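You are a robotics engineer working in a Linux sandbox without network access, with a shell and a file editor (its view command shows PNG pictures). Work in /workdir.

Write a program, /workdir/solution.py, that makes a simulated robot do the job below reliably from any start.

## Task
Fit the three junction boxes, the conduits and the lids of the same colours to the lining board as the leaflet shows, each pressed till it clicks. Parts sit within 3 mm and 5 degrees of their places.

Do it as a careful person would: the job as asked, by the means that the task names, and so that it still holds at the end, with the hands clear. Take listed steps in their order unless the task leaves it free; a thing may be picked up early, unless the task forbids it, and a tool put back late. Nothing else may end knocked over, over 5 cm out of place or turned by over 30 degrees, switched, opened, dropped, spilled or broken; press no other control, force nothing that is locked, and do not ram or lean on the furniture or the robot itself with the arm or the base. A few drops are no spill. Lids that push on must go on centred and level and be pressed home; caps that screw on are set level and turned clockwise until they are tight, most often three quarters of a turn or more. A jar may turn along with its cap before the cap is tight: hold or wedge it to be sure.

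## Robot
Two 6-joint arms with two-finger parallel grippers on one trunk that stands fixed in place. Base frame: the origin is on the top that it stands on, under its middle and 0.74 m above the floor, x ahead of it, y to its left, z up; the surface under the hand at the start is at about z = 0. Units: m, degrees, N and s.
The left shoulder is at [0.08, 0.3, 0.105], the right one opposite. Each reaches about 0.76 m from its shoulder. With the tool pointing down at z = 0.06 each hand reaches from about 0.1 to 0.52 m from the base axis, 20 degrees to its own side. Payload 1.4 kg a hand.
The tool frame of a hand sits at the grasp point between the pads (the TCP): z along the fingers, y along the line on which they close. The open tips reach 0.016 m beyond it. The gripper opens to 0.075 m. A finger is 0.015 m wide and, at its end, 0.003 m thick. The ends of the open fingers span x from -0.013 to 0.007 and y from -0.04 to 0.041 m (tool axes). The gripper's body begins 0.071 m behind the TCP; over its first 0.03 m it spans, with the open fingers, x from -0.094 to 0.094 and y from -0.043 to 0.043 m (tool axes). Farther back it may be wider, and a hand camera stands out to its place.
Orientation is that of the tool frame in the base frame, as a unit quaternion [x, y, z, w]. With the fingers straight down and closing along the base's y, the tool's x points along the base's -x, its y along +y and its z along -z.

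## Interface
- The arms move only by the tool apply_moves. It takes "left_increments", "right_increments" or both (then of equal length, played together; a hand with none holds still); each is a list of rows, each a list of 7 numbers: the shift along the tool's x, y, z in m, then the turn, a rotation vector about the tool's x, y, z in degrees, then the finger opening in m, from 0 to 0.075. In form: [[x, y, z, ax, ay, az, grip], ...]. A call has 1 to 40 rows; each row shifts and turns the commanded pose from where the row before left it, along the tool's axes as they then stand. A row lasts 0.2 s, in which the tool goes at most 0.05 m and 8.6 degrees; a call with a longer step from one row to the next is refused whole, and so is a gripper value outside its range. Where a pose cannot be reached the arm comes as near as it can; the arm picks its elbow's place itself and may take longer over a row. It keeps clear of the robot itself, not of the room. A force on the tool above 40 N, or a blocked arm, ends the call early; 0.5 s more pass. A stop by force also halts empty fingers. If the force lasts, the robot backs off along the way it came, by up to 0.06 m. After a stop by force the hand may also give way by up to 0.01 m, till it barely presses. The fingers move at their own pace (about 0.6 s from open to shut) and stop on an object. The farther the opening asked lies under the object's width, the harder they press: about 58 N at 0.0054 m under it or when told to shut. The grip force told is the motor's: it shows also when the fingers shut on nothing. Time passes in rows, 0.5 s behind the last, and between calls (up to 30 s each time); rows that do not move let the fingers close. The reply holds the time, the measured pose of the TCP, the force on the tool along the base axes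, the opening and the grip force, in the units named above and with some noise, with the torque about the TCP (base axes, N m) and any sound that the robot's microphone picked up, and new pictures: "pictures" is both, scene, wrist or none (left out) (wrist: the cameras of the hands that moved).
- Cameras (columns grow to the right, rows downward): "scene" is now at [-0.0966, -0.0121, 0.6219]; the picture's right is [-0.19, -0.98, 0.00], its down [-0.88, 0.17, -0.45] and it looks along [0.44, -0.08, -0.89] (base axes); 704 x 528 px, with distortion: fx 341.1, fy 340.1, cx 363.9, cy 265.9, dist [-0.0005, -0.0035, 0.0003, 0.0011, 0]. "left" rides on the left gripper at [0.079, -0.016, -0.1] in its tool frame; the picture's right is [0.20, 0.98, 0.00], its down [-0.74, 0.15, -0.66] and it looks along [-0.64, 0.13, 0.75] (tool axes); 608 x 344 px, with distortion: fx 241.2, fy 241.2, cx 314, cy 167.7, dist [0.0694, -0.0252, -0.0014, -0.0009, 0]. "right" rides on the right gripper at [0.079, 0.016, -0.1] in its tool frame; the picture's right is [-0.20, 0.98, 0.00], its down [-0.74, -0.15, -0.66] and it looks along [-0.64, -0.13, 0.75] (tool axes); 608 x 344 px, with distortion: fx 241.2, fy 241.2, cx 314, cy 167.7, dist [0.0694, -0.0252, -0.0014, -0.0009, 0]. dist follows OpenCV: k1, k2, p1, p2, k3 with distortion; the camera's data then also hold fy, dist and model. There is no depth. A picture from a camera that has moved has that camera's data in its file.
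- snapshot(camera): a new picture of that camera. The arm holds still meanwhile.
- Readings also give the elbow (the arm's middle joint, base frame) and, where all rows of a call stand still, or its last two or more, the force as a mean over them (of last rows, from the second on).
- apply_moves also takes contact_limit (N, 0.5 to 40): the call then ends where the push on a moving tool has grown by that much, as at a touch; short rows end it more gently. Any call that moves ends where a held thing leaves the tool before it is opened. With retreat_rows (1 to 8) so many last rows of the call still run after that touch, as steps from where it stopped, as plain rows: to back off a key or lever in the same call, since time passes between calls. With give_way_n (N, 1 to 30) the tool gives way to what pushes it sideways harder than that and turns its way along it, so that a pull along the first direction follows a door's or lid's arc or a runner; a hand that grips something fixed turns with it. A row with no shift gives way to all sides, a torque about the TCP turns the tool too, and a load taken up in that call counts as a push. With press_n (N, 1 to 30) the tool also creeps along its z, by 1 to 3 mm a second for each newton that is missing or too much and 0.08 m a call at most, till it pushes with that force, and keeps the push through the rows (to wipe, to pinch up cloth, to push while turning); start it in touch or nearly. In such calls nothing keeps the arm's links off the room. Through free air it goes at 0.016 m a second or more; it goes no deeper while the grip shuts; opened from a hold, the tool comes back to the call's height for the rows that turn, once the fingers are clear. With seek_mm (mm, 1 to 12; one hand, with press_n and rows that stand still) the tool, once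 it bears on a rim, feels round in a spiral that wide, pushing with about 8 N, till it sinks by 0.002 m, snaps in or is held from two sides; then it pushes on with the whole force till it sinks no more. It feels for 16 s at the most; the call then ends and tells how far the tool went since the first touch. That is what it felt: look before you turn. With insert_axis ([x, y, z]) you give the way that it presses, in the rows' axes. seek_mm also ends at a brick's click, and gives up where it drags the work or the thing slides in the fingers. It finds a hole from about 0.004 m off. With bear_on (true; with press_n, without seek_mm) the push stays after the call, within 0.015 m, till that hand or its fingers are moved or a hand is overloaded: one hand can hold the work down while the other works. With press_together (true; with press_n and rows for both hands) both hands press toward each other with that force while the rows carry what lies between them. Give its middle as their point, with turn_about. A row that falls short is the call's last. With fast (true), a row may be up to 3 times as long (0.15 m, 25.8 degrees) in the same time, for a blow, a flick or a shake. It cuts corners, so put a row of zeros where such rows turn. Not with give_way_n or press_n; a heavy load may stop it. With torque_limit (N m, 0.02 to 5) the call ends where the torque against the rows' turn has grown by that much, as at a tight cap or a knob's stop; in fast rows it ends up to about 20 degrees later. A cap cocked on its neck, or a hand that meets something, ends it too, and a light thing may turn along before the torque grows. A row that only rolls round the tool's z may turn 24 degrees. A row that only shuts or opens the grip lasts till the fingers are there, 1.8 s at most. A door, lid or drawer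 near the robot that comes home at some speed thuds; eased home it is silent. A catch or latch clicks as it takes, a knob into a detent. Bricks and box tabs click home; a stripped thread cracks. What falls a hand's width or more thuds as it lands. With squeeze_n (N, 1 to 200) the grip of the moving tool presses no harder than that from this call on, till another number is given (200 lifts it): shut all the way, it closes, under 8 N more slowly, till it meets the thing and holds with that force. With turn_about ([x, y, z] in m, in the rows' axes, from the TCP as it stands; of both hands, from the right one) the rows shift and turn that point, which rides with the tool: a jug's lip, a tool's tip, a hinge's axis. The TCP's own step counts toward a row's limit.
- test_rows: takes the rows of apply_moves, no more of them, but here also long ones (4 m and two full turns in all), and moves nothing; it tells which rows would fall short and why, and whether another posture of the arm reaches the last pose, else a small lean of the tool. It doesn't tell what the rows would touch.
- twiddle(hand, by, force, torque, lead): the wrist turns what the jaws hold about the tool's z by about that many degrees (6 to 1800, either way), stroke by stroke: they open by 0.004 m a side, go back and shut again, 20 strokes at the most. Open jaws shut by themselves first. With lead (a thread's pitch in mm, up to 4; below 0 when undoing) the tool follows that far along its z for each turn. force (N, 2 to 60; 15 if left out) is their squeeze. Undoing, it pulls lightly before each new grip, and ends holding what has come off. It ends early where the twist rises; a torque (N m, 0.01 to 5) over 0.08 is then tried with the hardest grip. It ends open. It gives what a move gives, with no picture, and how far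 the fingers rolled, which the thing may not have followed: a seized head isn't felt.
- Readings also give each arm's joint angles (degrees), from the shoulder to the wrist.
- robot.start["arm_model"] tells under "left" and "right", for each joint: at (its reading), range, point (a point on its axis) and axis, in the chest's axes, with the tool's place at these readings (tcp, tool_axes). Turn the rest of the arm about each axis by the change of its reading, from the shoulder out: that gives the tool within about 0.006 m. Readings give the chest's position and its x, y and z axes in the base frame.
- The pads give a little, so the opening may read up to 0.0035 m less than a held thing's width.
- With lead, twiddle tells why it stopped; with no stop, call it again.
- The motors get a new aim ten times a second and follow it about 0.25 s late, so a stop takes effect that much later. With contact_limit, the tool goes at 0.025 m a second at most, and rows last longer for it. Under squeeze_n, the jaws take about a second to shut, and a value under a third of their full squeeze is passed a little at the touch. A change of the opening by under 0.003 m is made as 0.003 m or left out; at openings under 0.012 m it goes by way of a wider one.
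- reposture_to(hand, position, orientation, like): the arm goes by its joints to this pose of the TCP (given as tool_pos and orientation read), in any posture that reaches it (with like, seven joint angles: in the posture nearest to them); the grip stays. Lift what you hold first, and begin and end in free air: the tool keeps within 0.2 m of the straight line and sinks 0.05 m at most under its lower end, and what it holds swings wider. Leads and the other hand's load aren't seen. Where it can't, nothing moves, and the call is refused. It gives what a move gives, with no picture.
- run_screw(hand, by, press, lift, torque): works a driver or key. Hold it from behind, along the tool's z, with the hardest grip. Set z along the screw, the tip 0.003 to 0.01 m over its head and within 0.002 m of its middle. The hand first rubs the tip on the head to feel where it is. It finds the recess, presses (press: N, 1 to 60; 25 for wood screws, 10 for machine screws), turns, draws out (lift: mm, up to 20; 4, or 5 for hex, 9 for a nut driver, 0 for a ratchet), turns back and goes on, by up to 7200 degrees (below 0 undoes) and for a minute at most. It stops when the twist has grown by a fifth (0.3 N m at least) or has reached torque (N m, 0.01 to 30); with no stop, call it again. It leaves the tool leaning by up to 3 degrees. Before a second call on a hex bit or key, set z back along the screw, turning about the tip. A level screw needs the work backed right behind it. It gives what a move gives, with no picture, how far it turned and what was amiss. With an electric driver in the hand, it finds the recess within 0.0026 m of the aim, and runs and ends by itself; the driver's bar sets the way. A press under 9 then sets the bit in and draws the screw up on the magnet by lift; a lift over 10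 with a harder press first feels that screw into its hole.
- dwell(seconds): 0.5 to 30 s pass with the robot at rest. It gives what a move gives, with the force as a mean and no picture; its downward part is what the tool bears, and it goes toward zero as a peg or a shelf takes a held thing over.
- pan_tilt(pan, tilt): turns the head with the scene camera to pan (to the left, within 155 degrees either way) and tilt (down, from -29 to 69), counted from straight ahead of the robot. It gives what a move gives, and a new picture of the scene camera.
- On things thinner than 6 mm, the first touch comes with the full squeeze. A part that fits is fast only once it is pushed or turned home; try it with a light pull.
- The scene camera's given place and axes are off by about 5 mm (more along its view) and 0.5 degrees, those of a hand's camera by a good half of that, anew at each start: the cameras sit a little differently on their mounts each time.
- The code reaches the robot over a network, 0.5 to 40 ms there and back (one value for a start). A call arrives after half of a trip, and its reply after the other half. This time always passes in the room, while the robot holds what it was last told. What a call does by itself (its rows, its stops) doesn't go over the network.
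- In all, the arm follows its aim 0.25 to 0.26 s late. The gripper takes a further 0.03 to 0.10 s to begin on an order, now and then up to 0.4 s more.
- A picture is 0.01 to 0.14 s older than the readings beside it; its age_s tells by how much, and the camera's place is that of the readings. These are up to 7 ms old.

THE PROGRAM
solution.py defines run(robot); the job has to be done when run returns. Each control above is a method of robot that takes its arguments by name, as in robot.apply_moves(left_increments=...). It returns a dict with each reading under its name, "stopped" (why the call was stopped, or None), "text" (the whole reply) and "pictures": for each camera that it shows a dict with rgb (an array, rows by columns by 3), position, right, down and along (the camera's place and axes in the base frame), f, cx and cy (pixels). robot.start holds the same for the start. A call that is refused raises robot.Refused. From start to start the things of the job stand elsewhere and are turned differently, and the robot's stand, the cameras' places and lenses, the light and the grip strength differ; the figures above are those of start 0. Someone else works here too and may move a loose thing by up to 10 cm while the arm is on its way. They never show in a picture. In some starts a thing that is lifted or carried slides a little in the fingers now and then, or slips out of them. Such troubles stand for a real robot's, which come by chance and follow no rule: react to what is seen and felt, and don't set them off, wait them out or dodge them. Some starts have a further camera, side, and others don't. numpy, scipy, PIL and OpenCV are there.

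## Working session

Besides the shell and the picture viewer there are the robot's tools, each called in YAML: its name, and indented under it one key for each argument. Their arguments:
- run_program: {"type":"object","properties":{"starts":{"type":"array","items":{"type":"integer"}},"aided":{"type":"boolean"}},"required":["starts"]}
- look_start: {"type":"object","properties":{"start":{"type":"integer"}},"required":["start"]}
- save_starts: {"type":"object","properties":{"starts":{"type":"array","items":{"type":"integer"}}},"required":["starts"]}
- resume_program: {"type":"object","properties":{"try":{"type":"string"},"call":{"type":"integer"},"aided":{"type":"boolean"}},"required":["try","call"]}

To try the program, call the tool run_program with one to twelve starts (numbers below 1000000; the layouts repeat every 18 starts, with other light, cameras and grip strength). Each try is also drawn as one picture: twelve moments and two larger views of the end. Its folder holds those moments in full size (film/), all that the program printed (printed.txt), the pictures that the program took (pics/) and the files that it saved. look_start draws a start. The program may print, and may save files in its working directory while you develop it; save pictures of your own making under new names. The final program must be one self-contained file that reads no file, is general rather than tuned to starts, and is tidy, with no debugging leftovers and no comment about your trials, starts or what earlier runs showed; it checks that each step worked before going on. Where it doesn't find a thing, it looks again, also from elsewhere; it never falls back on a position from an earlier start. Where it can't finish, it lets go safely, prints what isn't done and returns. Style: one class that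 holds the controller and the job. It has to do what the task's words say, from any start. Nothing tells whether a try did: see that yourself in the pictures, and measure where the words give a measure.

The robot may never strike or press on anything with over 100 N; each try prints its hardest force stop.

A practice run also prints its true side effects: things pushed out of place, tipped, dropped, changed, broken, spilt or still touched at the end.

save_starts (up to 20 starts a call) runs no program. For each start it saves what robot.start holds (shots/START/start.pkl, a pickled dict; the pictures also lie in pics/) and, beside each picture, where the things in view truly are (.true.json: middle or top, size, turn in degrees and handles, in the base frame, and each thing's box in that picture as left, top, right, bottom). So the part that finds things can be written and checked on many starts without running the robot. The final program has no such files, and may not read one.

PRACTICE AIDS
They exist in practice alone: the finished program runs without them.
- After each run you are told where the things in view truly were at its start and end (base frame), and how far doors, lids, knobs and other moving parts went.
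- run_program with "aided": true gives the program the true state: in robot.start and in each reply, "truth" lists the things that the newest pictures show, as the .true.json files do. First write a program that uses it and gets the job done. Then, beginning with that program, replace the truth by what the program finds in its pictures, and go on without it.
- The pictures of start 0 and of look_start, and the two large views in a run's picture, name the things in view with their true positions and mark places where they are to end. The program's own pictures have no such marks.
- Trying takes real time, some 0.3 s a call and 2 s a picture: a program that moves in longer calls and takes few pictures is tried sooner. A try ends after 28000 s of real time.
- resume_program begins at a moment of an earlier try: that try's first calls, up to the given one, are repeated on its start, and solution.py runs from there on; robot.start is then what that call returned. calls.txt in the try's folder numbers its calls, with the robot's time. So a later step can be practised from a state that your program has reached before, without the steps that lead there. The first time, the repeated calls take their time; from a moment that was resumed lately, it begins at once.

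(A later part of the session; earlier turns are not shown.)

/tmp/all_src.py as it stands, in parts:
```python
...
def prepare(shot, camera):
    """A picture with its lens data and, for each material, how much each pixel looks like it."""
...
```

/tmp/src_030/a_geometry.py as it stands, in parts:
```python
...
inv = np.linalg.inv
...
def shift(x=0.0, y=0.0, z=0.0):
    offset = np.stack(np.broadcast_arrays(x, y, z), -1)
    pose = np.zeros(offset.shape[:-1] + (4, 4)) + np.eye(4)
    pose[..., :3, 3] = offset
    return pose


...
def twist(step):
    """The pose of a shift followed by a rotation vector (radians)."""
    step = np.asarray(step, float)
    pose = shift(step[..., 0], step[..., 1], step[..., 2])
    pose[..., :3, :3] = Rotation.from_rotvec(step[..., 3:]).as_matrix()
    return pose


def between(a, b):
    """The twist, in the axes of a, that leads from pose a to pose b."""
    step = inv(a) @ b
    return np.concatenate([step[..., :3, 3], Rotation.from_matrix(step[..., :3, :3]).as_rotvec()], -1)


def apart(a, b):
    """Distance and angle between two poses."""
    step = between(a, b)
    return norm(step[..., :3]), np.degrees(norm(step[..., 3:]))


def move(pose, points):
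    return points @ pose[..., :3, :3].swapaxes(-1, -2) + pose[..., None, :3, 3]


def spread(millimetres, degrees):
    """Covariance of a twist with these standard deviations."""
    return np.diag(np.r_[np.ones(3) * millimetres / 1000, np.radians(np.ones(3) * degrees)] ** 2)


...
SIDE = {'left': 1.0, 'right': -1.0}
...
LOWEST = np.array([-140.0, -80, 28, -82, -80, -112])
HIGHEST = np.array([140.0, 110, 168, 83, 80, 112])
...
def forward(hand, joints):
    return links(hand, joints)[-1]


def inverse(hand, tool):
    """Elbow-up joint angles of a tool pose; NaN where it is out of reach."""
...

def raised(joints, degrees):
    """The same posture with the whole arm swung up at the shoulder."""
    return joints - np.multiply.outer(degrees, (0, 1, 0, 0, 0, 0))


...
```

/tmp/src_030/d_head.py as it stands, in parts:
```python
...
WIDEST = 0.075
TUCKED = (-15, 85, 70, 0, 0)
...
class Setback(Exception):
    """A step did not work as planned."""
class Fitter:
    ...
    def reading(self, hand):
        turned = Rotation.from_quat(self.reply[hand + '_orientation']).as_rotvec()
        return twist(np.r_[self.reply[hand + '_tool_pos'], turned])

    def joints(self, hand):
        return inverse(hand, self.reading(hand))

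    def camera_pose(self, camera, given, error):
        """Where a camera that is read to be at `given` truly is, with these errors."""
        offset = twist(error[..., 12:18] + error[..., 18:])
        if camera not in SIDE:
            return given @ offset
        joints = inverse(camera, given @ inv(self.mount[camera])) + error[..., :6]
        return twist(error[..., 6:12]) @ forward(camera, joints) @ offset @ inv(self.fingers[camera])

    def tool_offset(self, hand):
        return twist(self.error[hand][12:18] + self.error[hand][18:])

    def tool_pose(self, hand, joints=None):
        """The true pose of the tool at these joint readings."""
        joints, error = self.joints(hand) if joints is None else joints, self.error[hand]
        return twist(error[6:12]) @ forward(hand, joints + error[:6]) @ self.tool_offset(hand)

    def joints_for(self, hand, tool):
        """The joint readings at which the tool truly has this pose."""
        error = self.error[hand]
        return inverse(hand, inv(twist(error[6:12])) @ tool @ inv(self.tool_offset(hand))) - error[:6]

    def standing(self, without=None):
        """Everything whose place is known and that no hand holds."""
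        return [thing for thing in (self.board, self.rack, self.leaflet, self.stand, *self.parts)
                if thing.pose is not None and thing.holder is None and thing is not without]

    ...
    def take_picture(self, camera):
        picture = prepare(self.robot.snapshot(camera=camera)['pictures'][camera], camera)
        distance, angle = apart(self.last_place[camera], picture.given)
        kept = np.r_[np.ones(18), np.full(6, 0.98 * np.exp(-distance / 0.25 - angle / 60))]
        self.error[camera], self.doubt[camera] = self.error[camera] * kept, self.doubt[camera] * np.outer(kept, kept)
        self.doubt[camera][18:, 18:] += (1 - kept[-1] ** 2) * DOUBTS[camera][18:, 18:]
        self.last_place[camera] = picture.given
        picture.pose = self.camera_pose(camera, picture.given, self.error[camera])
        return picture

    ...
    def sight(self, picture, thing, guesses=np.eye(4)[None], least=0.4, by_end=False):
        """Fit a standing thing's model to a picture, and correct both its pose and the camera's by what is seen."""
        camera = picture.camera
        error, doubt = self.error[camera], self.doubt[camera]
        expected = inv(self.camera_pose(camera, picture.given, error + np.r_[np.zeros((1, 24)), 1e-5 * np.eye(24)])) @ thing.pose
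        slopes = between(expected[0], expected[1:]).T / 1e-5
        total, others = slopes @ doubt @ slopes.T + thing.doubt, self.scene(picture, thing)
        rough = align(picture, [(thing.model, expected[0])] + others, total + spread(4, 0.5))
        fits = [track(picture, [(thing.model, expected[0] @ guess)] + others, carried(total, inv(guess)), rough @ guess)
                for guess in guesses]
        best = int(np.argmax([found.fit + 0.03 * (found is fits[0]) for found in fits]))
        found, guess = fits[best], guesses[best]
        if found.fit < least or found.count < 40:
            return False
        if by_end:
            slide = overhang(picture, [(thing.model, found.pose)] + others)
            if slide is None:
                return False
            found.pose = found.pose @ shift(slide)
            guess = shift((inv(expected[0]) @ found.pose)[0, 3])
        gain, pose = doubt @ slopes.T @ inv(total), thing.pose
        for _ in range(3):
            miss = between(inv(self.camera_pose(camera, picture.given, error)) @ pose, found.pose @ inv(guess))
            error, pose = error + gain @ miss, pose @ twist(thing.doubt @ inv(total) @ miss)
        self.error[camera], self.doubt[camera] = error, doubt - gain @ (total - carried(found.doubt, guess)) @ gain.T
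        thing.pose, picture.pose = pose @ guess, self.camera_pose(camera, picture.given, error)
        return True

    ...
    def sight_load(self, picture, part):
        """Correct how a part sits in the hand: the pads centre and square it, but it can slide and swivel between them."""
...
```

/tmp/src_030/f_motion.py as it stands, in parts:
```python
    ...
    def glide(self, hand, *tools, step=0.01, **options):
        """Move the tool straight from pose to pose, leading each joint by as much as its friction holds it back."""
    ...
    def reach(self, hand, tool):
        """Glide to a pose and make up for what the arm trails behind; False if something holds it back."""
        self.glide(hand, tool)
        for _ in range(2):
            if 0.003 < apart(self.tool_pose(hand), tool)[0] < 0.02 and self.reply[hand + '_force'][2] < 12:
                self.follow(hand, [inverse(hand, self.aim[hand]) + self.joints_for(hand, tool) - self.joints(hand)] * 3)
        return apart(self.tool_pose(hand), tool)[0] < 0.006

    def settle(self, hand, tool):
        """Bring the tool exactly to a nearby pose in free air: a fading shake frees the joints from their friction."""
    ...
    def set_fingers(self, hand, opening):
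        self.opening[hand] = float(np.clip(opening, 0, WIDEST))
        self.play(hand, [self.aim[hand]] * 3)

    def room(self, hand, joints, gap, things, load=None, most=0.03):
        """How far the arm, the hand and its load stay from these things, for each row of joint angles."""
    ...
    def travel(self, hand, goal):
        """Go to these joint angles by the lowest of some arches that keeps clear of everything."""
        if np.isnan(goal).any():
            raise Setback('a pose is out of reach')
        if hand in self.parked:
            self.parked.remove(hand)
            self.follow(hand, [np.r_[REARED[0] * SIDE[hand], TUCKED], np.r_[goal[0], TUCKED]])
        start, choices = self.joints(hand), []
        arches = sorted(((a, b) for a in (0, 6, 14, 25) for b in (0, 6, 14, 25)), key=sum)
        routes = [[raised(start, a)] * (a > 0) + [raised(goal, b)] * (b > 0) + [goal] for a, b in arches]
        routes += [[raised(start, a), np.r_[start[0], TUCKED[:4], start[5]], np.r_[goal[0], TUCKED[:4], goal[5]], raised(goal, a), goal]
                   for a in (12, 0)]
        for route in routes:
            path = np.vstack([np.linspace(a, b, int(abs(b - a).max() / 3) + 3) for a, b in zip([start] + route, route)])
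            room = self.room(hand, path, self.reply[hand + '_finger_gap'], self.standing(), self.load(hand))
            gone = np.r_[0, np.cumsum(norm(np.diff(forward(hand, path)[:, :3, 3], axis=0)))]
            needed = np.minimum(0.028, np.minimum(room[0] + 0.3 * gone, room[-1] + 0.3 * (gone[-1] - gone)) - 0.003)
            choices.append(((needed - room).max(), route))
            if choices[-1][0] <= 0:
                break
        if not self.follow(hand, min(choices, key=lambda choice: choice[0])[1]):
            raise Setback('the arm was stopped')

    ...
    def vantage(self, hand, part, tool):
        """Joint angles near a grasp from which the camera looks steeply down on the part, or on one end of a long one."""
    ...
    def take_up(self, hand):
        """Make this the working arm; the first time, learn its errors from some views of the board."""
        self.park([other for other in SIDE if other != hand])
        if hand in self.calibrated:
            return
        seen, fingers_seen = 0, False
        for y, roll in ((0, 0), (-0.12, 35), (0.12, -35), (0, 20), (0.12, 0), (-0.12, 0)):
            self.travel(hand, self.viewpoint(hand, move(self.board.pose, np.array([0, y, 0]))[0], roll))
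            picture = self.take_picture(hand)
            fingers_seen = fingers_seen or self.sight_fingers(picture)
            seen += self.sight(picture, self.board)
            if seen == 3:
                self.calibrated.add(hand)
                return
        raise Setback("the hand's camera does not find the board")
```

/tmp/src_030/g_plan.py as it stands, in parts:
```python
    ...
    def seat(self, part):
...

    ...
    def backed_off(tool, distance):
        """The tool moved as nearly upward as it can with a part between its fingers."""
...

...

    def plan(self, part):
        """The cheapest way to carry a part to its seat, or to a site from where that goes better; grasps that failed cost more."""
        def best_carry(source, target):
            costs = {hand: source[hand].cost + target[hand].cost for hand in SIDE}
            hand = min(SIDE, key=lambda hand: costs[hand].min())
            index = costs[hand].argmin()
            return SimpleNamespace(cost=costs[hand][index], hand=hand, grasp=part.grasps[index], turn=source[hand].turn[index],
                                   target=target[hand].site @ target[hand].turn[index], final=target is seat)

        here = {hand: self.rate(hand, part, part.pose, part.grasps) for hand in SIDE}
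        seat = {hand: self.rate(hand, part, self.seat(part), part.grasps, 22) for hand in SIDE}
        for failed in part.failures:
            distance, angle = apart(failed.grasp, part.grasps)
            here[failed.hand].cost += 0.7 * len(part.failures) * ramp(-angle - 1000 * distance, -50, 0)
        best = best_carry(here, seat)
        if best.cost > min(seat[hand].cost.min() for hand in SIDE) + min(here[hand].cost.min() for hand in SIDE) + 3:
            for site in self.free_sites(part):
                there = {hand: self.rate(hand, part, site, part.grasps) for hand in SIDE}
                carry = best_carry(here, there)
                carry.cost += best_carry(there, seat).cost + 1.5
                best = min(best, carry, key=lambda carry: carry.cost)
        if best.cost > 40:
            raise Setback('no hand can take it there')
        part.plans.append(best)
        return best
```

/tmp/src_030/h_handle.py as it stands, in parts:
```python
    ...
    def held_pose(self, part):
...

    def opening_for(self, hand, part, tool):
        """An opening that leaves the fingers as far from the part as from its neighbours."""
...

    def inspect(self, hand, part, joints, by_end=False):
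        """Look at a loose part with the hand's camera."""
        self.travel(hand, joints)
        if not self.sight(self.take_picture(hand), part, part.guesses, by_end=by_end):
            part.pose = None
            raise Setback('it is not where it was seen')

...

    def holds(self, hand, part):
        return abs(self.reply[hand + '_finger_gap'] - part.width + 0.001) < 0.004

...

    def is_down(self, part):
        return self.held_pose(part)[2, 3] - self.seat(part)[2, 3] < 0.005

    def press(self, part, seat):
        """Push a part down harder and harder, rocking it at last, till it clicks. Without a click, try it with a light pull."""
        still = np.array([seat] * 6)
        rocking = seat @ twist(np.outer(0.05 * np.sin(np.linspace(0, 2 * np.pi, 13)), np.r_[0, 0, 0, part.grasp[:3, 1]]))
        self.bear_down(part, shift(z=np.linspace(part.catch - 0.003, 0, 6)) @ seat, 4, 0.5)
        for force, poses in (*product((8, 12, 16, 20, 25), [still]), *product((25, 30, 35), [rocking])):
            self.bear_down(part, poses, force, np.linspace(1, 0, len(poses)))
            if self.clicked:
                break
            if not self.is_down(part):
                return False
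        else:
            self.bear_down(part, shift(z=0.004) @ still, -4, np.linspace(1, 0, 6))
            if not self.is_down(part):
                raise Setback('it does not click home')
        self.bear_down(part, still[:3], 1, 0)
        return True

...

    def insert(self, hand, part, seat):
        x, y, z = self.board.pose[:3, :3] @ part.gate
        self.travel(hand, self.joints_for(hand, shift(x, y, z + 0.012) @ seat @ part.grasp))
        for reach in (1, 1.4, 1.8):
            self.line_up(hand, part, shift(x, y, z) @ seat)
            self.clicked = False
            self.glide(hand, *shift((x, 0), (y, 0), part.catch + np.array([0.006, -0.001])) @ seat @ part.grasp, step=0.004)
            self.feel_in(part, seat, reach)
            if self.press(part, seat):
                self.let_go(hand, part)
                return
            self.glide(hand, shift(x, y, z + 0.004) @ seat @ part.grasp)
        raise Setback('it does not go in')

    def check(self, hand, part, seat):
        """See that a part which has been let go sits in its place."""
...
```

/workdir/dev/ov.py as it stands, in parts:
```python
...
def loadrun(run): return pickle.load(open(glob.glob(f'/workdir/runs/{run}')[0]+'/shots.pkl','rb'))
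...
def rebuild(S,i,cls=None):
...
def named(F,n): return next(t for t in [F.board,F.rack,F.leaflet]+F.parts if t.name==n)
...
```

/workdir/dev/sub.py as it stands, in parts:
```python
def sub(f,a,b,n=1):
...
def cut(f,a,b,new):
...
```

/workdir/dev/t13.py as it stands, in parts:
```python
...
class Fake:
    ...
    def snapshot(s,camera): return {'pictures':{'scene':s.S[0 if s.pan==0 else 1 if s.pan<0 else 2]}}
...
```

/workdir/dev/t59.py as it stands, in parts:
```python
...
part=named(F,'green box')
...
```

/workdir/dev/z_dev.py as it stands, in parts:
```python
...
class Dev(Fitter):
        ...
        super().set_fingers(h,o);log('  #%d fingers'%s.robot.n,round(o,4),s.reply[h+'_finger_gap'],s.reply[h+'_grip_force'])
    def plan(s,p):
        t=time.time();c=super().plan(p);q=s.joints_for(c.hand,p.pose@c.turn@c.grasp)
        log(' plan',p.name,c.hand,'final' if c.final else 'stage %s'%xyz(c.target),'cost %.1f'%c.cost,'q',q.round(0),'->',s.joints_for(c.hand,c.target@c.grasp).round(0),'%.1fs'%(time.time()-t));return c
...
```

```bash
cd /workdir/dev && python3 - <<'E'
from sub import *
sub('a_geometry.py','''def raised(joints, degrees):
    """The same posture with the whole arm swung up at the shoulder."""
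    return joints - np.multiply.outer(degrees, (0, 1, 0, 0, 0, 0))
''','''def sag(joints):
    """How far the hand's weight bends the wrist's joints beyond their readings."""
    _, shoulder, elbow, pitch, side, roll = np.radians(np.moveaxis(joints, -1, 0))
    bend = np.zeros(np.shape(joints))
    bend[..., 3] = 1.2 * np.sin(shoulder + elbow + pitch) + 0.15 * np.cos(roll)
    bend[..., 4] = -0.8 * np.sin(side) - 0.25 * np.sin(roll)
    return bend


def raised(hand, joints, height):
    """A posture with the tool about this much higher, and as nearly in the same attitude as the arm allows."""
    level = inverse(hand, shift(z=height) @ forward(hand, joints))
    if level[2] > LOWEST[2]:
        return np.clip(level, np.minimum(joints, LOWEST), np.maximum(joints, HIGHEST))
    return joints - (0, 110 * height, 0, 0, 0, 0)
''')
sub('d_head.py','''        joints = inverse(camera, given @ inv(self.mount[camera])) + error[..., :6]
        return twist(error[..., 6:12]) @ forward(camera, joints) @ offset @ inv(self.fingers[camera])''',
'''        joints = inverse(camera, given @ inv(self.mount[camera]))
        return twist(error[..., 6:12]) @ forward(camera, joints + sag(joints) + error[..., :6]) @ offset @ inv(self.fingers[camera])''')
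sub('d_head.py','forward(hand, joints + error[:6]) @ self.tool_offset(hand)','forward(hand, joints + sag(joints) + error[:6]) @ self.tool_offset(hand)')
sub('d_head.py','''        return inverse(hand, inv(twist(error[6:12])) @ tool @ inv(self.tool_offset(hand))) - error[:6]''',
'''        joints = inverse(hand, inv(twist(error[6:12])) @ tool @ inv(self.tool_offset(hand))) - error[:6]
        return joints - sag(joints)''')
sub('d_head.py','''        picture = prepare(self.robot.snapshot(camera=camera)['pictures'][camera], camera)
''','''        self.reply = self.robot.snapshot(camera=camera)
        picture = prepare(self.reply['pictures'][camera], camera)
        if camera in SIDE:
            picture.given = self.reading(camera) @ self.mount[camera]
''')
sub('d_head.py','''        gain, pose = doubt @ slopes.T @ inv(total), thing.pose
''','''        miss = between(expected[0], found.pose @ inv(guess))
        if thing is not self.board and miss @ inv(total) @ miss > 16:
            return False
        gain, pose = doubt @ slopes.T @ inv(total), thing.pose
''')
sub('d_head.py','''        """Fit a standing thing's model to a picture, and correct both its pose and the camera's by what is seen."""''',
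'''        """Fit a standing thing's model to a picture, and correct both its pose and the camera's by what is seen.

        False if it is not seen, or so far off that it must have been moved.
        """''')
sub('f_motion.py','''        arches = sorted(((a, b) for a in (0, 6, 14, 25) for b in (0, 6, 14, 25)), key=sum)
        routes = [[raised(start, a)] * (a > 0) + [raised(goal, b)] * (b > 0) + [goal] for a, b in arches]
        routes += [[raised(start, a), np.r_[start[0], TUCKED[:4], start[5]], np.r_[goal[0], TUCKED[:4], goal[5]], raised(goal, a), goal]
                   for a in (12, 0)]
''','''        arches = sorted(product((0, 0.025, 0.05, 0.08, 0.12, 0.17), repeat=2), key=lambda arch: sum(arch) + max(arch))
        routes = [[raised(hand, start, a)] * (a > 0) + [raised(hand, goal, b)] * (b > 0) + [goal] for a, b in arches]
        tucked = [np.r_[end[0], TUCKED[:4], end[5]] for end in (start, goal)]
        routes += [[raised(hand, start, a), *tucked, raised(hand, goal, a), goal] for a in (0.05, 0)]
''')
sub('g_plan.py','def plan(self, part):','def plan(self, part, favourite=None):')
sub('g_plan.py','''        for failed in part.failures:''','''        if favourite:
            here[favourite].cost -= 1.5
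        for failed in part.failures:''')
cut('h_handle.py','    def inspect(','    def holds(','''    def inspect(self, hand, part, **options):
        """Look at a loose part with the hand's camera."""
        if not self.sight(self.take_picture(hand), part, **options):
            part.pose = None
            raise Setback('it is not where it was seen')

    def approach(self, part):
        """Look down on a part with the hand that suits it, and measure its pose; returns the plan for carrying it."""
        carry, conduit = self.plan(part), part.kind == 'conduit'
        for _ in range(3):
            hand = carry.hand
            self.take_up(hand)
            self.opening[hand] = WIDEST
            self.travel(hand, self.vantage(hand, part, part.pose @ carry.turn @ carry.grasp))
            self.inspect(hand, part, guesses=part.guesses, by_end=conduit)
            carry = self.plan(part, hand)
            if carry.hand == hand:
                part.doubt = np.minimum(part.doubt, spread((0.3, 4, 2) if conduit else 4, 3))
                return carry
        raise Setback('neither hand suits it')

    def hover(self, hand, part, grip):
        """Stand exactly over a part, and see last of all that it is still there."""
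        self.opening[hand] = self.opening_for(hand, part, part.pose @ grip)
        self.travel(hand, self.joints_for(hand, self.backed_off(part.pose @ grip, part.hover)))
        self.inspect(hand, part)
        for _ in range(3):
            above = self.backed_off(part.pose @ grip, part.hover)
            self.settle(hand, above)
            self.inspect(hand, part)
            if apart(above, self.backed_off(part.pose @ grip, part.hover))[0] < 0.003:
                return
        raise Setback('it does not stay in one place')

    def pick_up(self, part, carry):
        hand = carry.hand
        self.hover(hand, part, carry.turn @ carry.grasp)
        tool, opening = part.pose @ carry.turn @ carry.grasp, self.opening[hand]
        if not self.reach(hand, tool):
            raise Setback('the fingers met something')
        self.set_fingers(hand, 0)
        if not self.holds(hand, part):
            self.set_fingers(hand, opening)
            part.pose = None
            raise Setback('the fingers missed it')
        part.holder = hand
        part.grasp = part.taken = carry.grasp @ twist(between(tool, self.tool_pose(hand)) * (1, 0, 1, 0, 1, 0))
        self.glide(hand, shift(z=0.8 * part.hover) @ self.tool_pose(hand))

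''')
sub('h_handle.py','''            self.sight(picture, self.board)
            miss = between(pose, self.held_pose(part))''','''            self.sight(picture, self.board)
            for box in self.parts[:3]:
                if box.fitted and apart(box.pose, pose)[0] < 0.17:
                    self.sight(picture, box)
            miss = between(pose, self.held_pose(part))''')
sub('h_handle.py','''    def is_down(self, part):
        return self.held_pose(part)[2, 3] - self.seat(part)[2, 3] < 0.005
''','''    def over_seat(self, part):
        return self.held_pose(part)[2, 3] - self.seat(part)[2, 3]
''')
sub('h_handle.py','''            if not self.is_down(part):
                return False''','''            if self.over_seat(part) > min(0.005, 0.6 * part.catch):
                return False''')
sub('h_handle.py','''            if not self.is_down(part):
                raise''','''            if self.over_seat(part) > 0.005:
                raise''')
sub('h_handle.py','''    def insert(self, hand, part, seat):''','''    def mind_overhang(self, hand, part):
        """A conduit that got caught has swivelled in the fingers: it sticks out farther than was thought at the end that rose."""
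        slope = self.held_pose(part)[2, 0]
        if self.sight_load(self.take_picture(hand), part):
            back = shift(-0.003 * np.clip((self.held_pose(part)[2, 0] - slope) / 0.05, -1, 1))
            part.grasp, part.taken = back @ part.grasp, back @ part.taken

    def insert(self, hand, part, seat):''')
sub('h_handle.py','''            self.glide(hand, shift(x, y, z + 0.004) @ seat @ part.grasp)
''','''            self.glide(hand, shift(x, y, z + 0.004) @ seat @ part.grasp)
            if part.kind == 'conduit':
                self.mind_overhang(hand, part)
''')
sub('../dev/z_dev.py','''    def plan(s,p):
        t=time.time();c=super().plan(p)''','''    def plan(s,p,*a):
        t=time.time();c=super().plan(p,*a)''')
E
grep -n "raised(" ../src/*.py
cat > t73.py <<'E'
# heights and tilts of all logged carries with the present travel()
from ov import *
import multiprocessing as mp
def one(run):
    S=loadrun(run);res=[]
    for i in range(1,len(S)):
        held=[n for n,t in S[i]['state']['things'].items() if t.get('holder')]
        if not held or S[i-1]['state']['things'][held[0]]['holder']: continue
        F,p=rebuild(S,i-1);h=p.camera;q0=F.joints(h)
        F,p=rebuild(S,i);t=named(F,held[0]);q1=F.joints(h);out={}
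        q0=F.joints_for(h,shift(z=-0.2*t.hover)@F.tool_pose(h,q0))
        F.joints=lambda hand:q0;F.aim[h]=forward(h,q0)
        def play(hand,poses,**k):
            Q=inverse(hand,np.array(poses));P=F.tool_pose(hand,Q)@inv(t.grasp);n=len(Q)
            out.update(z=1000*move(P,t.model.corners)[...,2].min(1).max(),tilt=np.degrees(np.arccos(P[:,2,2].min()) if t.kind!='conduit' else np.arcsin(abs(P[:,2,0]).max())),room=1000*F.room(hand,Q[n//5:n-n//5],t.width,F.standing(),t).min(),n=n);return True
        F.play=play;t0=time.time();F.travel(h,q1);del F.joints,F.play
        res.append((run,i,t.kind,out['z'],out['tilt'],out['room'],out['n'],time.time()-t0))
    return res
if __name__=='__main__':
    runs=[os.path.basename(d) for d in sorted(glob.glob('/workdir/runs/029_*')+glob.glob('/workdir/runs/030_*'))]
    R=sum(mp.Pool(2).map(one,runs,1),[]);np.set_printoptions(precision=1)
    for k in('box','conduit','lid'):
        D=np.array([r[3:] for r in R if r[2]==k]);print(k,len(D));print(np.percentile(D,[0,10,50,90,100],axis=0).T)
    print([r[:2] for r in R if r[3]>200])
E
OMP_NUM_THREADS=1 python3 t73.py; OMP_NUM_THREADS=1 python3 t59.py | awk 'NR%3==1'; mv ../src /tmp/src_new; cp -r /tmp/src_030 ../src; echo OLD; OMP_NUM_THREADS=1 python3 t73.py; rm -r ../src; mv /tmp/src_new ../src
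```

```text
../src/a_geometry.py:144:def raised(hand, joints, height):
../src/f_motion.py:97:        routes = [[raised(hand, start, a)] * (a > 0) + [raised(hand, goal, b)] * (b > 0) + [goal] for a, b in arches]
../src/f_motion.py:99:        routes += [[raised(hand, start, a), *tucked, raised(hand, goal, a), goal] for a in (0.05, 0)]
box 77
[[ 38.5  84.  123.7 216.5 276.1]
 [  0.2   0.9   2.9  18.6  39. ]
 [  4.   24.4  30.   30.   30. ]
 [  6.   11.6  18.   32.   48. ]
 [  0.    0.    0.2   0.9   1.2]]
conduit 54
[[105.8 123.7 148.  243.9 267. ]
 [  0.5   1.1   3.2  19.8  31. ]
 [ 17.9  28.8  30.   30.   30. ]
 [ 10.   17.   20.   35.7  40. ]
 [  0.    0.1   0.3   0.8   1.2]]
lid 53
[[ 35.1 126.8 134.  224.4 271.2]
 [  0.2   0.6   1.3  18.3  38.4]
 [ 22.1  28.8  30.   30.   30. ]
 [  8.   11.   17.   31.8  43. ]
 [  0.    0.    0.1   0.6   0.9]]
[('029_start32', 55), ('029_start32', 61), ('029_start32', 66), ('029_start34', 8), ('029_start35', 24), ('029_start35', 27), ('029_start35', 58), ('029_start35', 65), ('029_start35', 68), ('029_start39', 23), ('029_start39', 42), ('029_start39', 54), ('029_start40', 20), ('029_start40', 25), ('029_start41', 43), ('030_start43', 30), ('030_start44', 8), ('030_start44', 50), ('030_start45', 35), ('030_start45', 40), ('030_start46', 8), ('030_start46', 43), ('030_start46', 63), ('030_start47', 8), ('030_start47', 21), ('030_start47', 52), ('030_start48', 34), ('030_start48', 49), ('030_start48', 74), ('030_start50', 59), ('030_start50', 65), ('030_start51', 46), ('030_start52', 8)]
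right False [ 100. -100.   12.    0.    0.   45.]
3 [-48. -22. 116.  83.   1. -31.] [ 162. -401.  131.] tilt 6 room [40.]
6 [-33. -20. 115.  83.   1. -30.] [ 189. -371.  131.] tilt 6 room [46.]
9 [-12. -17. 113.  83.   1. -30.] [ 214. -312.  131.] tilt 5 room [46.]
12 [ 10. -14. 112.  83.   1. -29.] [ 215. -245.  129.] tilt 4 room [38.]
15 [ 32. -11. 110.  83.   2. -28.] [ 191. -180.  127.] tilt 2 room [40.]
18 [ 53.  -8. 108.  83.   2. -27.] [ 143. -126.  125.] tilt 1 room [55.]
21 [ 68.  -6. 107.  83.   2. -26.] [  99. -101.  122.] tilt 0 room [52.]
24 [ 68.  -4. 124.  64.   2. -26.] [ 100. -100.   42.] tilt 0 room [30.]
OLD
box 77
[[ 39.7  84.5 121.2 233.5 293.5]
 [  0.7   3.3  14.1  25.6  40.9]
 [ -1.6  22.1  30.   30.   30. ]
 [  6.   11.6  19.   34.4  50. ]
 [  0.    0.    0.1   0.4   0.5]]
conduit 54
[[105.9 112.5 142.1 227.3 277.4]
 [  3.8   6.6  14.6  24.3  35.7]
 [ 16.1  29.5  30.   30.   30. ]
 [ 12.   17.   20.5  33.7  39. ]
 [  0.    0.1   0.2   0.4   0.7]]
lid 53
[[ 35.5 125.3 146.1 262.9 303.5]
 [  1.1   6.5  10.6  25.6  61.1]
 [ 19.5  29.4  30.   30.   30. ]
 [  8.   11.   18.   32.8  47. ]
 [  0.    0.    0.1   0.3   0.5]]
[('029_start32', 18), ('029_start32', 61), ('029_start32', 66), ('029_start35', 58), ('029_start35', 65), ('029_start39', 23), ('029_start39', 42), ('029_start39', 54), ('029_start40', 25), ('029_start40', 28), ('029_start40', 59), ('029_start41', 43), ('030_start44', 25), ('030_start44', 50), ('030_start45', 35), ('030_start45', 40), ('030_start45', 45), ('030_start45', 62), ('030_start46', 33), ('030_start46', 54), ('030_start46', 63), ('030_start47', 21), ('030_start48', 49), ('030_start48', 74), ('030_start49', 27), ('030_start50', 35), ('030_start50', 59), ('030_start50', 65), ('030_start51', 46), ('030_start52', 25), ('030_start52',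 30), ('030_start52', 41), ('030_start53', 24)]
```

```bash
cd /workdir; ls; wc -l src/*; cat mk; cat mkfinal; cat src/a_geometry.py src/b_models.py
```

```text
__pycache__
dev
mk
mkfinal
pics
runs
shots
solution.py
src
start0
view
  156 src/a_geometry.py
  202 src/b_models.py
  250 src/c_vision.py
  184 src/d_head.py
  168 src/e_survey.py
  169 src/f_motion.py
   71 src/g_plan.py
  231 src/h_handle.py
 1431 total
#!/bin/bash
cd /workdir; cat src/[a-y]_*.py dev/z_dev.py dev/$1.py > solution.py; python3 -m py_compile solution.py
#!/bin/bash
cd /workdir; cat src/[a-y]_*.py dev/final_tail.py > solution.py; python3 -m py_compile solution.py
"""Fit the junction boxes, conduits and lids to the lining board.

Lengths are in metres and angles in degrees, except in the shape models, which are in
millimetres. Poses are 4x4 matrices; most helpers also take stacks of them.
"""
import re
from functools import lru_cache, partial
from itertools import product
from types import SimpleNamespace

import cv2
import numpy as np
from scipy.spatial import ConvexHull
from scipy.spatial.transform import Rotation

# ---------------------------------------------------------------- poses

inv = np.linalg.inv
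norm = partial(np.linalg.norm, axis=-1)


def shift(x=0.0, y=0.0, z=0.0):
    offset = np.stack(np.broadcast_arrays(x, y, z), -1)
    pose = np.zeros(offset.shape[:-1] + (4, 4)) + np.eye(4)
    pose[..., :3, 3] = offset
    return pose


def turn(axis, degrees):
    angle, i, j = np.radians(degrees), (axis + 1) % 3, (axis + 2) % 3
    pose = np.zeros(np.shape(angle) + (4, 4)) + np.eye(4)
    pose[..., i, i] = pose[..., j, j] = np.cos(angle)
    pose[..., j, i], pose[..., i, j] = np.sin(angle), -np.sin(angle)
    return pose


rx, ry, rz = (partial(turn, axis) for axis in range(3))


def twist(step):
    """The pose of a shift followed by a rotation vector (radians)."""
    step = np.asarray(step, float)
    pose = shift(step[..., 0], step[..., 1], step[..., 2])
    pose[..., :3, :3] = Rotation.from_rotvec(step[..., 3:]).as_matrix()
    return pose


def between(a, b):
    """The twist, in the axes of a, that leads from pose a to pose b."""
    step = inv(a) @ b
    return np.concatenate([step[..., :3, 3], Rotation.from_matrix(step[..., :3, :3]).as_rotvec()], -1)


def apart(a, b):
    """Distance and angle between two poses."""
    step = between(a, b)
    return norm(step[..., :3]), np.degrees(norm(step[..., 3:]))


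def move(pose, points):
    return points @ pose[..., :3, :3].swapaxes(-1, -2) + pose[..., None, :3, 3]


def spread(millimetres, degrees):
    """Covariance of a twist with these standard deviations."""
    return np.diag(np.r_[np.ones(3) * millimetres / 1000, np.radians(np.ones(3) * degrees)] ** 2)


def carried(doubt, frame):
    """A twist covariance given in `frame` (a pose in some body), as it shows at the body's origin."""
    slopes = between(np.eye(4), frame @ twist(1e-5 * np.eye(6)) @ inv(frame)).T / 1e-5
    return slopes @ doubt @ slopes.T


def ramp(value, low, high):
    return np.clip((value - low) / (high - low), 0, 1)


# ---------------------------------------------------------------- arms
# Joints: azimuth, shoulder, elbow, wrist pitch, wrist side tilt, roll.

SIDE = {'left': 1.0, 'right': -1.0}
DOWN = np.diag([-1.0, 1.0, -1.0, 1.0])
UPPER_ARM, FOREARM, WRIST, HAND = 0.264, (0.245, 0.0, 0.06), 0.074, (-0.044, 0.0, -0.1663)
LOWEST = np.array([-140.0, -80, 28, -82, -80, -112])
HIGHEST = np.array([140.0, 110, 168, 83, 80, 112])
STRETCHED = 23  # the elbow's angle below which the arm is too nearly straight to be steered


def links(hand, joints):
    """Frames of the shoulder, elbow, both wrist joints and the tool."""
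    q = np.moveaxis(np.asarray(joints, float), -1, 0)
    shoulder = shift(0.06, 0.3 * SIDE[hand], 0.105) @ rz(q[0]) @ shift(0.02) @ ry(q[1])
    elbow = shoulder @ shift(z=UPPER_ARM) @ ry(q[2] - 90)
    pitch = elbow @ shift(*FOREARM) @ ry(q[3] - 90)
    side = pitch @ shift(z=-WRIST) @ rx(q[4])
    return shoulder, elbow, pitch, side, side @ rz(q[5]) @ shift(*HAND) @ DOWN


def forward(hand, joints):
    return links(hand, joints)[-1]


def inverse(hand, tool):
    """Elbow-up joint angles of a tool pose; NaN where it is out of reach."""
    x, y, z = np.moveaxis((tool @ shift(*HAND))[..., :3, 3] - (0.06, 0.3 * SIDE[hand], 0.105), -1, 0)
    azimuth = np.degrees(np.arctan2(y, x))
    along = (rz(-azimuth) @ tool)[..., :3, 2]
    side, lean = np.degrees(np.arcsin(np.clip(along[..., 1], -1, 1))), np.arctan2(along[..., 0], -along[..., 2])
    out, up = np.hypot(x, y) - WRIST * np.sin(lean) - 0.02, z + WRIST * np.cos(lean)
    span = np.hypot(out, up)
    cosine = (UPPER_ARM ** 2 + span ** 2 - norm(FOREARM) ** 2) / (2 * UPPER_ARM * span)
    shoulder = np.arctan2(out, up) - np.arccos(np.where(abs(cosine) < 1, cosine, np.nan))
    forearm = np.arctan2(out - UPPER_ARM * np.sin(shoulder), up - UPPER_ARM * np.cos(shoulder))
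    forearm = np.degrees(forearm + np.arctan2(FOREARM[2], FOREARM[0]))
    shoulder, lean = np.degrees(shoulder), np.degrees(lean)
    rest = rx(-side) @ ry(lean) @ rz(-azimuth) @ tool @ DOWN
    roll = np.degrees(np.arctan2(rest[..., 1, 0], rest[..., 0, 0]))
    return np.stack([azimuth, shoulder, forearm - shoulder, 180 - lean - forearm, side, roll], -1)


def arm_spheres(hand, joints):
    """Centres of spheres that cover the forearm and the wrist."""
    _, elbow, pitch, side, _ = (frame[..., :3, 3] for frame in links(hand, joints))
    return np.stack([side, *np.linspace(pitch, elbow, 6)], -2)


def off_upper_arm(hand, joints, points):
    """Distances of points from the upper arm's middle line."""
    local = move(inv(links(hand, joints)[0]), points)
    local[..., 2] -= np.clip(local[..., 2], 0, UPPER_ARM)
    return norm(local)


def sag(joints):
    """How far the hand's weight bends the wrist's joints beyond their readings."""
    _, shoulder, elbow, pitch, side, roll = np.radians(np.moveaxis(joints, -1, 0))
    bend = np.zeros(np.shape(joints))
    bend[..., 3] = 1.2 * np.sin(shoulder + elbow + pitch) + 0.15 * np.cos(roll)
    bend[..., 4] = -0.8 * np.sin(side) - 0.25 * np.sin(roll)
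    return bend


def raised(hand, joints, height):
    """A posture with the tool about this much higher, and as nearly in the same attitude as the arm allows."""
    level = inverse(hand, shift(z=height) @ forward(hand, joints))
    if level[2] > LOWEST[2]:
        return np.clip(level, np.minimum(joints, LOWEST), np.maximum(joints, HIGHEST))
    return joints - (0, 110 * height, 0, 0, 0, 0)


def slack(joints):
    """Degrees left to the nearest joint limit."""
    return np.nan_to_num(np.minimum(joints - LOWEST, HIGHEST - joints), nan=-99).min(-1)


# ---------------------------------------------------------------- shapes
# A model is a union of convex solids, each given by its corners and its material.

ORANGE, BLUE, GREEN, WOOD, DARK, PALE, METAL, BACKGROUND = range(8)
COLOURS = {ORANGE: 'orange', BLUE: 'blue', GREEN: 'green'}
TABLE = ((-0.05, 0.74), (-0.9, 0.92))
BOARD_TOP = 0.040
HOLES = {ORANGE: (-70, 130), BLUE: (-70, -130), GREEN: (70, -130)}
NOTCHES = {ORANGE: (270,), BLUE: (0, 90), GREEN: (90, 180)}
CLIPS = ((-70, 75, 0), (-70, -75, 0), (70, -75, 0), (70, 173.5, 0), (-33, -130, 90), (33, -130, 90))
# Length, middle and heading of each conduit on the board.
CONDUITS = {'short': (104, 0, -130, 0), 'medium': (224, -70, 0, 90), 'long': (292, 70, 34, 90)}
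# Sections of a finger: z, front x, back x, thickness.
FINGER = np.array([(15, 6, -4.6, 2.7), (3, 6.4, -15, 3.8), (-22, 8.8, -32, 8), (-44, 9.2, -53, 17), (-60, 8.3, -86, 28)])


def block(x0, x1, y0, y1, z0, z1):
    return np.array([(x, y, z) for x in (x0, x1) for y in (y0, y1) for z in (z0, z1)], float)


def square(half, z0, z1):
    return block(-half, half, -half, half, z0, z1)


def cylinder(radius, z0, z1):
    angles = np.arange(24) * np.pi / 12
    return np.array([(radius * np.cos(a), radius * np.sin(a), z) for a in angles for z in (z0, z1)])


def build(solids, spacing=2.5):
    """Face planes for ray casting, points along the edges, and bounding boxes."""
    planes, counts, edges = [], [], []
    for corners, _ in solids:
        hull = ConvexHull(corners)
        faces = hull.equations
        distinct = faces[np.unique(faces.round(4) + 0.0, axis=0, return_index=True)[1]]
        planes.append(distinct * (1, 1, 1, 0.001))
        counts.append(len(distinct))
        for i, triangle in enumerate(hull.simplices):
            for corner, j in enumerate(hull.neighbors[i]):
                if j > i and faces[i, :3] @ faces[j, :3] < 0.9999:
                    a, b = corners[np.delete(triangle, corner)]
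                    count = max(1, round(norm(b - a) / spacing))
                    edges += [((a + (b - a) * (k + 0.5) / count) / 1000, (b - a) / norm(b - a), faces[i, :3], faces[j, :3])
                              for k in range(count)]
    points, tangents, left, right = np.array(edges).swapaxes(0, 1)
    return SimpleNamespace(
        planes=np.vstack(planes), first=np.cumsum(counts) - counts, owner=np.repeat(np.arange(len(solids)), counts),
        materials=np.array([material for _, material in solids]), points=points, tangents=tangents, left=left, right=right,
        corners=np.vstack([corners for corners, _ in solids]) / 1000,
        bounds=np.array([(corners.min(0), corners.max(0)) for corners, _ in solids]) / 1000)


def board_model():
    """Origin: middle of the top face."""
    half, solids = 24.2, []
    for x, holes in ((-70, (-130, 130)), (70, (-130,))):
        cuts = [-200] + [y + side * half for y in holes for side in (-1, 1)] + [200]
        solids += [(block(x - half, x + half, y0, y1, -15, 0), WOOD) for y0, y1 in zip(cuts[::2], cuts[1::2])]
    solids += [(block(x0, x1, -200, 200, -15, 0), WOOD) for x0, x1 in ((-115, -70 - half), (half - 70, 70 - half), (70 + half, 115))]
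    solids += [(block(-115, 115, y - 20, y + 20, -40, -15), WOOD) for y in (-180, 0, 180)]
    for colour, (x, y) in HOLES.items():
        solids.append((block(x - 20, x + 20, np.sign(y) * 167, np.sign(y) * 179, 0, 0.3), colour))
    cheek = np.array([(x, y, z) for x, z in ((10.5, 0), (14.5, 0), (14.5, 34), (12.6, 34), (10.5, 29)) for y in (-7, 7)])
    for x, y, heading in CLIPS:
        place = shift(x, y) @ rz(heading)
        solids += [(move(place, corners), METAL) for corners in (block(-10.5, 10.5, -7, 7, 0, 12.5), cheek, cheek * (-1, 1, 1))]
    solids.append((block(55.5, 84.5, 180.5, 185.6, 0, 34), METAL))
    solids += [(block(x - 12, x + 12, 200 * side, 222 * side, -40, -37), METAL) for x in (-70, 70) for side in (-1, 1)]
    return build(solids)


def rack_model():
    solids = [block(-40, 40, -88, 88, 0, 3)]
    for x in (-34, 34):
        solids.append(block(x - 6, x + 6, -88, 88, 0, 12))
        solids += [block(x - 6, x + 6, y - 2.5, y + 2.5, 12, 23) for slot in (-56, 4, 66) for y in (slot - 13, slot + 13)]
    return build([(corners, WOOD) for corners in solids])


def leaflet_model():
    """The sheet leans back; it is cut into strips so that its bounding boxes hug it."""
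    steps = np.linspace(0, 1, 13)
    strips = [np.array([(x, y, 265 * t) for t in pair for x in (142 * t - 92, 96) for y in (-211, 211)]) for pair in zip(steps, steps[1:])]
    return build([(corners, PALE) for corners in strips], 8)


def box_model(colour):
    """Origin: where the body rests on the board. Each notch has a stop for its conduit behind it."""
    solids = [np.vstack([square(23.4, -9.5, 0), square(21, -12, 0)]), square(28, 0, 3)]
    cheek = np.array([(x, y, z) for x in (24.6, 28) for y, z in ((11, 0), (28, 0), (28, 41), (12.8, 41), (11, 37.6))])
    stop = np.vstack([block(14.4, 17.4, -4, 4, 0, 27), block(14.4, 15.4, -4, 4, 0, 31)])
    notched = [cheek, cheek * (1, -1, 1), block(24.6, 28, -11, 11, 0, 11.5), stop]
    for heading in (0, 90, 180, 270):
        wall = notched if heading in NOTCHES[colour] else [block(24.6, 28, -28, 28, 0, 41)]
        solids += [move(rz(heading), corners) for corners in wall]
    return build([(corners, colour) for corners in solids])


def lid_model(colour):
    """Origin: where the plate rests on the box."""
    return build([(corners, colour) for corners in (square(23.8, -5, 0), square(28, 0, 3), cylinder(7.8, 3, 23))])


def conduit_model(length):
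    """Origin: the middle, with x along the axis."""
    return build([(move(ry(90), cylinder(10, -length / 2, length / 2)), PALE)])


def stand_model():
    """The arms' feet and shoulders and the camera mast, in the base frame."""
    solids = [np.vstack([square(25, 0, 1), square(25, 449, 450) - (175, 0, 0)]), square(45, 0, 35)]
    for y in (-300, 300):
        solids += [block(15, 105, y - 45, y + 45, 0, 170), block(22, 98, y - 102, y + 102, 0, 8)]
    return build([(corners, DARK) for corners in solids], 50)


def finger_sections(gap):
    return np.array([[(front, 0, z), (front, thick, z), (0.7 * back + 0.3 * front, 0.8 * thick, z), (back, 0, z)]
                     for z, front, back, thick in FINGER]) + (0, gap / 2, 0)


@lru_cache(maxsize=None)
def finger_model(gap):
    rings = finger_sections(gap)
    return build([(np.vstack(pair) * (1, side, 1), DARK) for pair in zip(rings, rings[1:]) for side in (-1, 1)])


PALM = build([(block(-96, 7, -70, 70, -130, -60), DARK)], 50)
LINKS = [build([(corners, DARK)], 50) for corners in (
    square(42, -40, 300), block(-40, 270, -38, 38, -35, 95), square(42, -110, 35), square(42, -110, 0), block(-96, 100, -70, 70, -130, 15))]


def hand_spheres(hand, gap):
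    """Centres and radii of spheres that cover a hand, in the tool's frame; each finger counts as a whole wedge."""
    tip, root = block(-4.6, 6, 0, 2.7, 15, 15)[::2], block(-92, 9, 0, 28, -58, -58)[::2]
    sections = np.linspace(tip, root, 13) + (0, 500 * gap, 0)
    finger = np.linspace(sections[:, :2], sections[:, 2:], 4).reshape(-1, 3)
    spheres = [(*point, 0) for point in np.vstack([finger, finger * (1, -1, 1)])]
    spheres += [(x, y, -84, 22) for x in (-76, -44, -12) for y in (-24, 0, 24)] + [(-44, 0, z, 33) for z in (-115, -145, -175)]
    spheres += [(79, -16 * SIDE[hand], -106, 20), (48, -10 * SIDE[hand], -108, 16), (18, 0, -108, 16)]
    return np.array(spheres) / 1000


def fold_room(hand, joints):
    """How far the hand stays from the zone round its upper arm that the robot refuses to enter."""
    spheres = hand_spheres(hand, 0)
    spheres = spheres[spheres[:, 3] > 0]
    return (off_upper_arm(hand, joints, move(forward(hand, joints), spheres[:, :3])) - spheres[:, 3]).min(-1) - 0.07


def clearance(things, points, radii, most=0.03, table=True):
    """The least distance from each set of spheres to the table and to the things' bounding boxes."""
    radii = np.broadcast_to(radii, points.shape[:-1]).ravel()
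    gaps = np.minimum(points[..., 2].ravel() - radii, most) if table else np.full(len(radii), most)
    for thing in things:
        local, (low, high) = move(inv(thing.pose), points.reshape(-1, 3)), thing.model.bounds.swapaxes(0, 1)
        near = np.flatnonzero(np.maximum(low.min(0) - local, local - high.max(0)).max(1) < gaps + radii)
        for a, b in zip(low, high):
            out = np.maximum(a - local[near], local[near] - b)
            gaps[near] = np.minimum(gaps[near], norm(np.maximum(out, 0)) + np.minimum(out.max(1), 0) - radii[near])
    return gaps.reshape(points.shape[:-1]).min(-1)


def grasp_poses(floor, headings, tilts, places=(0,)):
    """Tool poses in a part's frame with the pads over `places` along x and the lowest fingertip corner at `floor`."""
    poses = []
    for turned in (rz(heading) @ ry(-tilt) @ DOWN for heading in headings for tilt in tilts):
        lowest = move(turned, finger_sections(0)[:, ::3].reshape(-1, 3))[:, 2].min()
        x, y, _ = move(turned, np.array([-1.5, 0, 10]))[0]
        poses += [shift((place - x) / 1000, -y / 1000, (floor - lowest) / 1000) @ turned for place in places]
    return np.array(poses)


def make_parts():
    """The parts in the leaflet's order.

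    rest: height of the origin over the table; hover: lift that clears the fingers of it; gate: offset from its seat at which it is
    lined up, clear of all clips; catch: height at which it may get caught; sway: how far to feel about there; alike: turns that
    leave it the same; guesses: poses that it is easily mistaken for; spin: how far it may turn between the pads.
    """
    tilts, quarters, parts = np.arange(-24, 49, 8), rz([0, 90, 180, 270]), []
    for colour, (x, y) in HOLES.items():
        parts.append(dict(name=COLOURS[colour] + ' box', kind='box', material=colour, model=box_model(colour), width=0.056, length=0,
                          seat=shift(x / 1000, y / 1000), rest=0.012, hover=0.052, gate=(0.002 * np.sign(x), 0, 0.042), catch=0.012,
                          sway=(0.007, 0.007), alike=quarters[:1], guesses=quarters, spin=0,
                          grasps=grasp_poses(5, (0, 90, 180, 270), tilts)))
    for name, (length, x, y, heading) in CONDUITS.items():
        parts.append(dict(name=name + ' conduit', kind='conduit', material=PALE, model=conduit_model(length), width=0.020,
                          length=length / 1000, seat=shift(x / 1000, y / 1000, 0.0235) @ rz(heading), rest=0.010, hover=0.040,
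                          gate=(0, 0, 0.036), catch=0.0175, sway=(0.007 + length / 60000, 0.003),
                          alike=(rz([[0], [180]]) @ rx(np.arange(-30, 31, 10))).reshape(-1, 4, 4), guesses=quarters[:1], spin=0,
                          grasps=grasp_poses(-7, (0,), tilts[1:-1], np.arange(-7, 8) * length / 20)))
    for colour, (x, y) in HOLES.items():
        parts.append(dict(name=COLOURS[colour] + ' lid', kind='lid', material=colour, model=lid_model(colour), width=0.0156, length=0,
                          seat=shift(x / 1000, y / 1000, 0.041), rest=0.005, hover=0.040, gate=(0, 0, 0.014), catch=0.005,
                          sway=(0.005, 0.005), alike=quarters, guesses=quarters[:1], spin=3,
                          grasps=grasp_poses(6, range(0, 90, 15), tilts)))
    return [SimpleNamespace(pose=None, doubt=None, holder=None, grasp=None, taken=None, fitted=False, plans=[], failures=[], **part)
            for part in parts]
```

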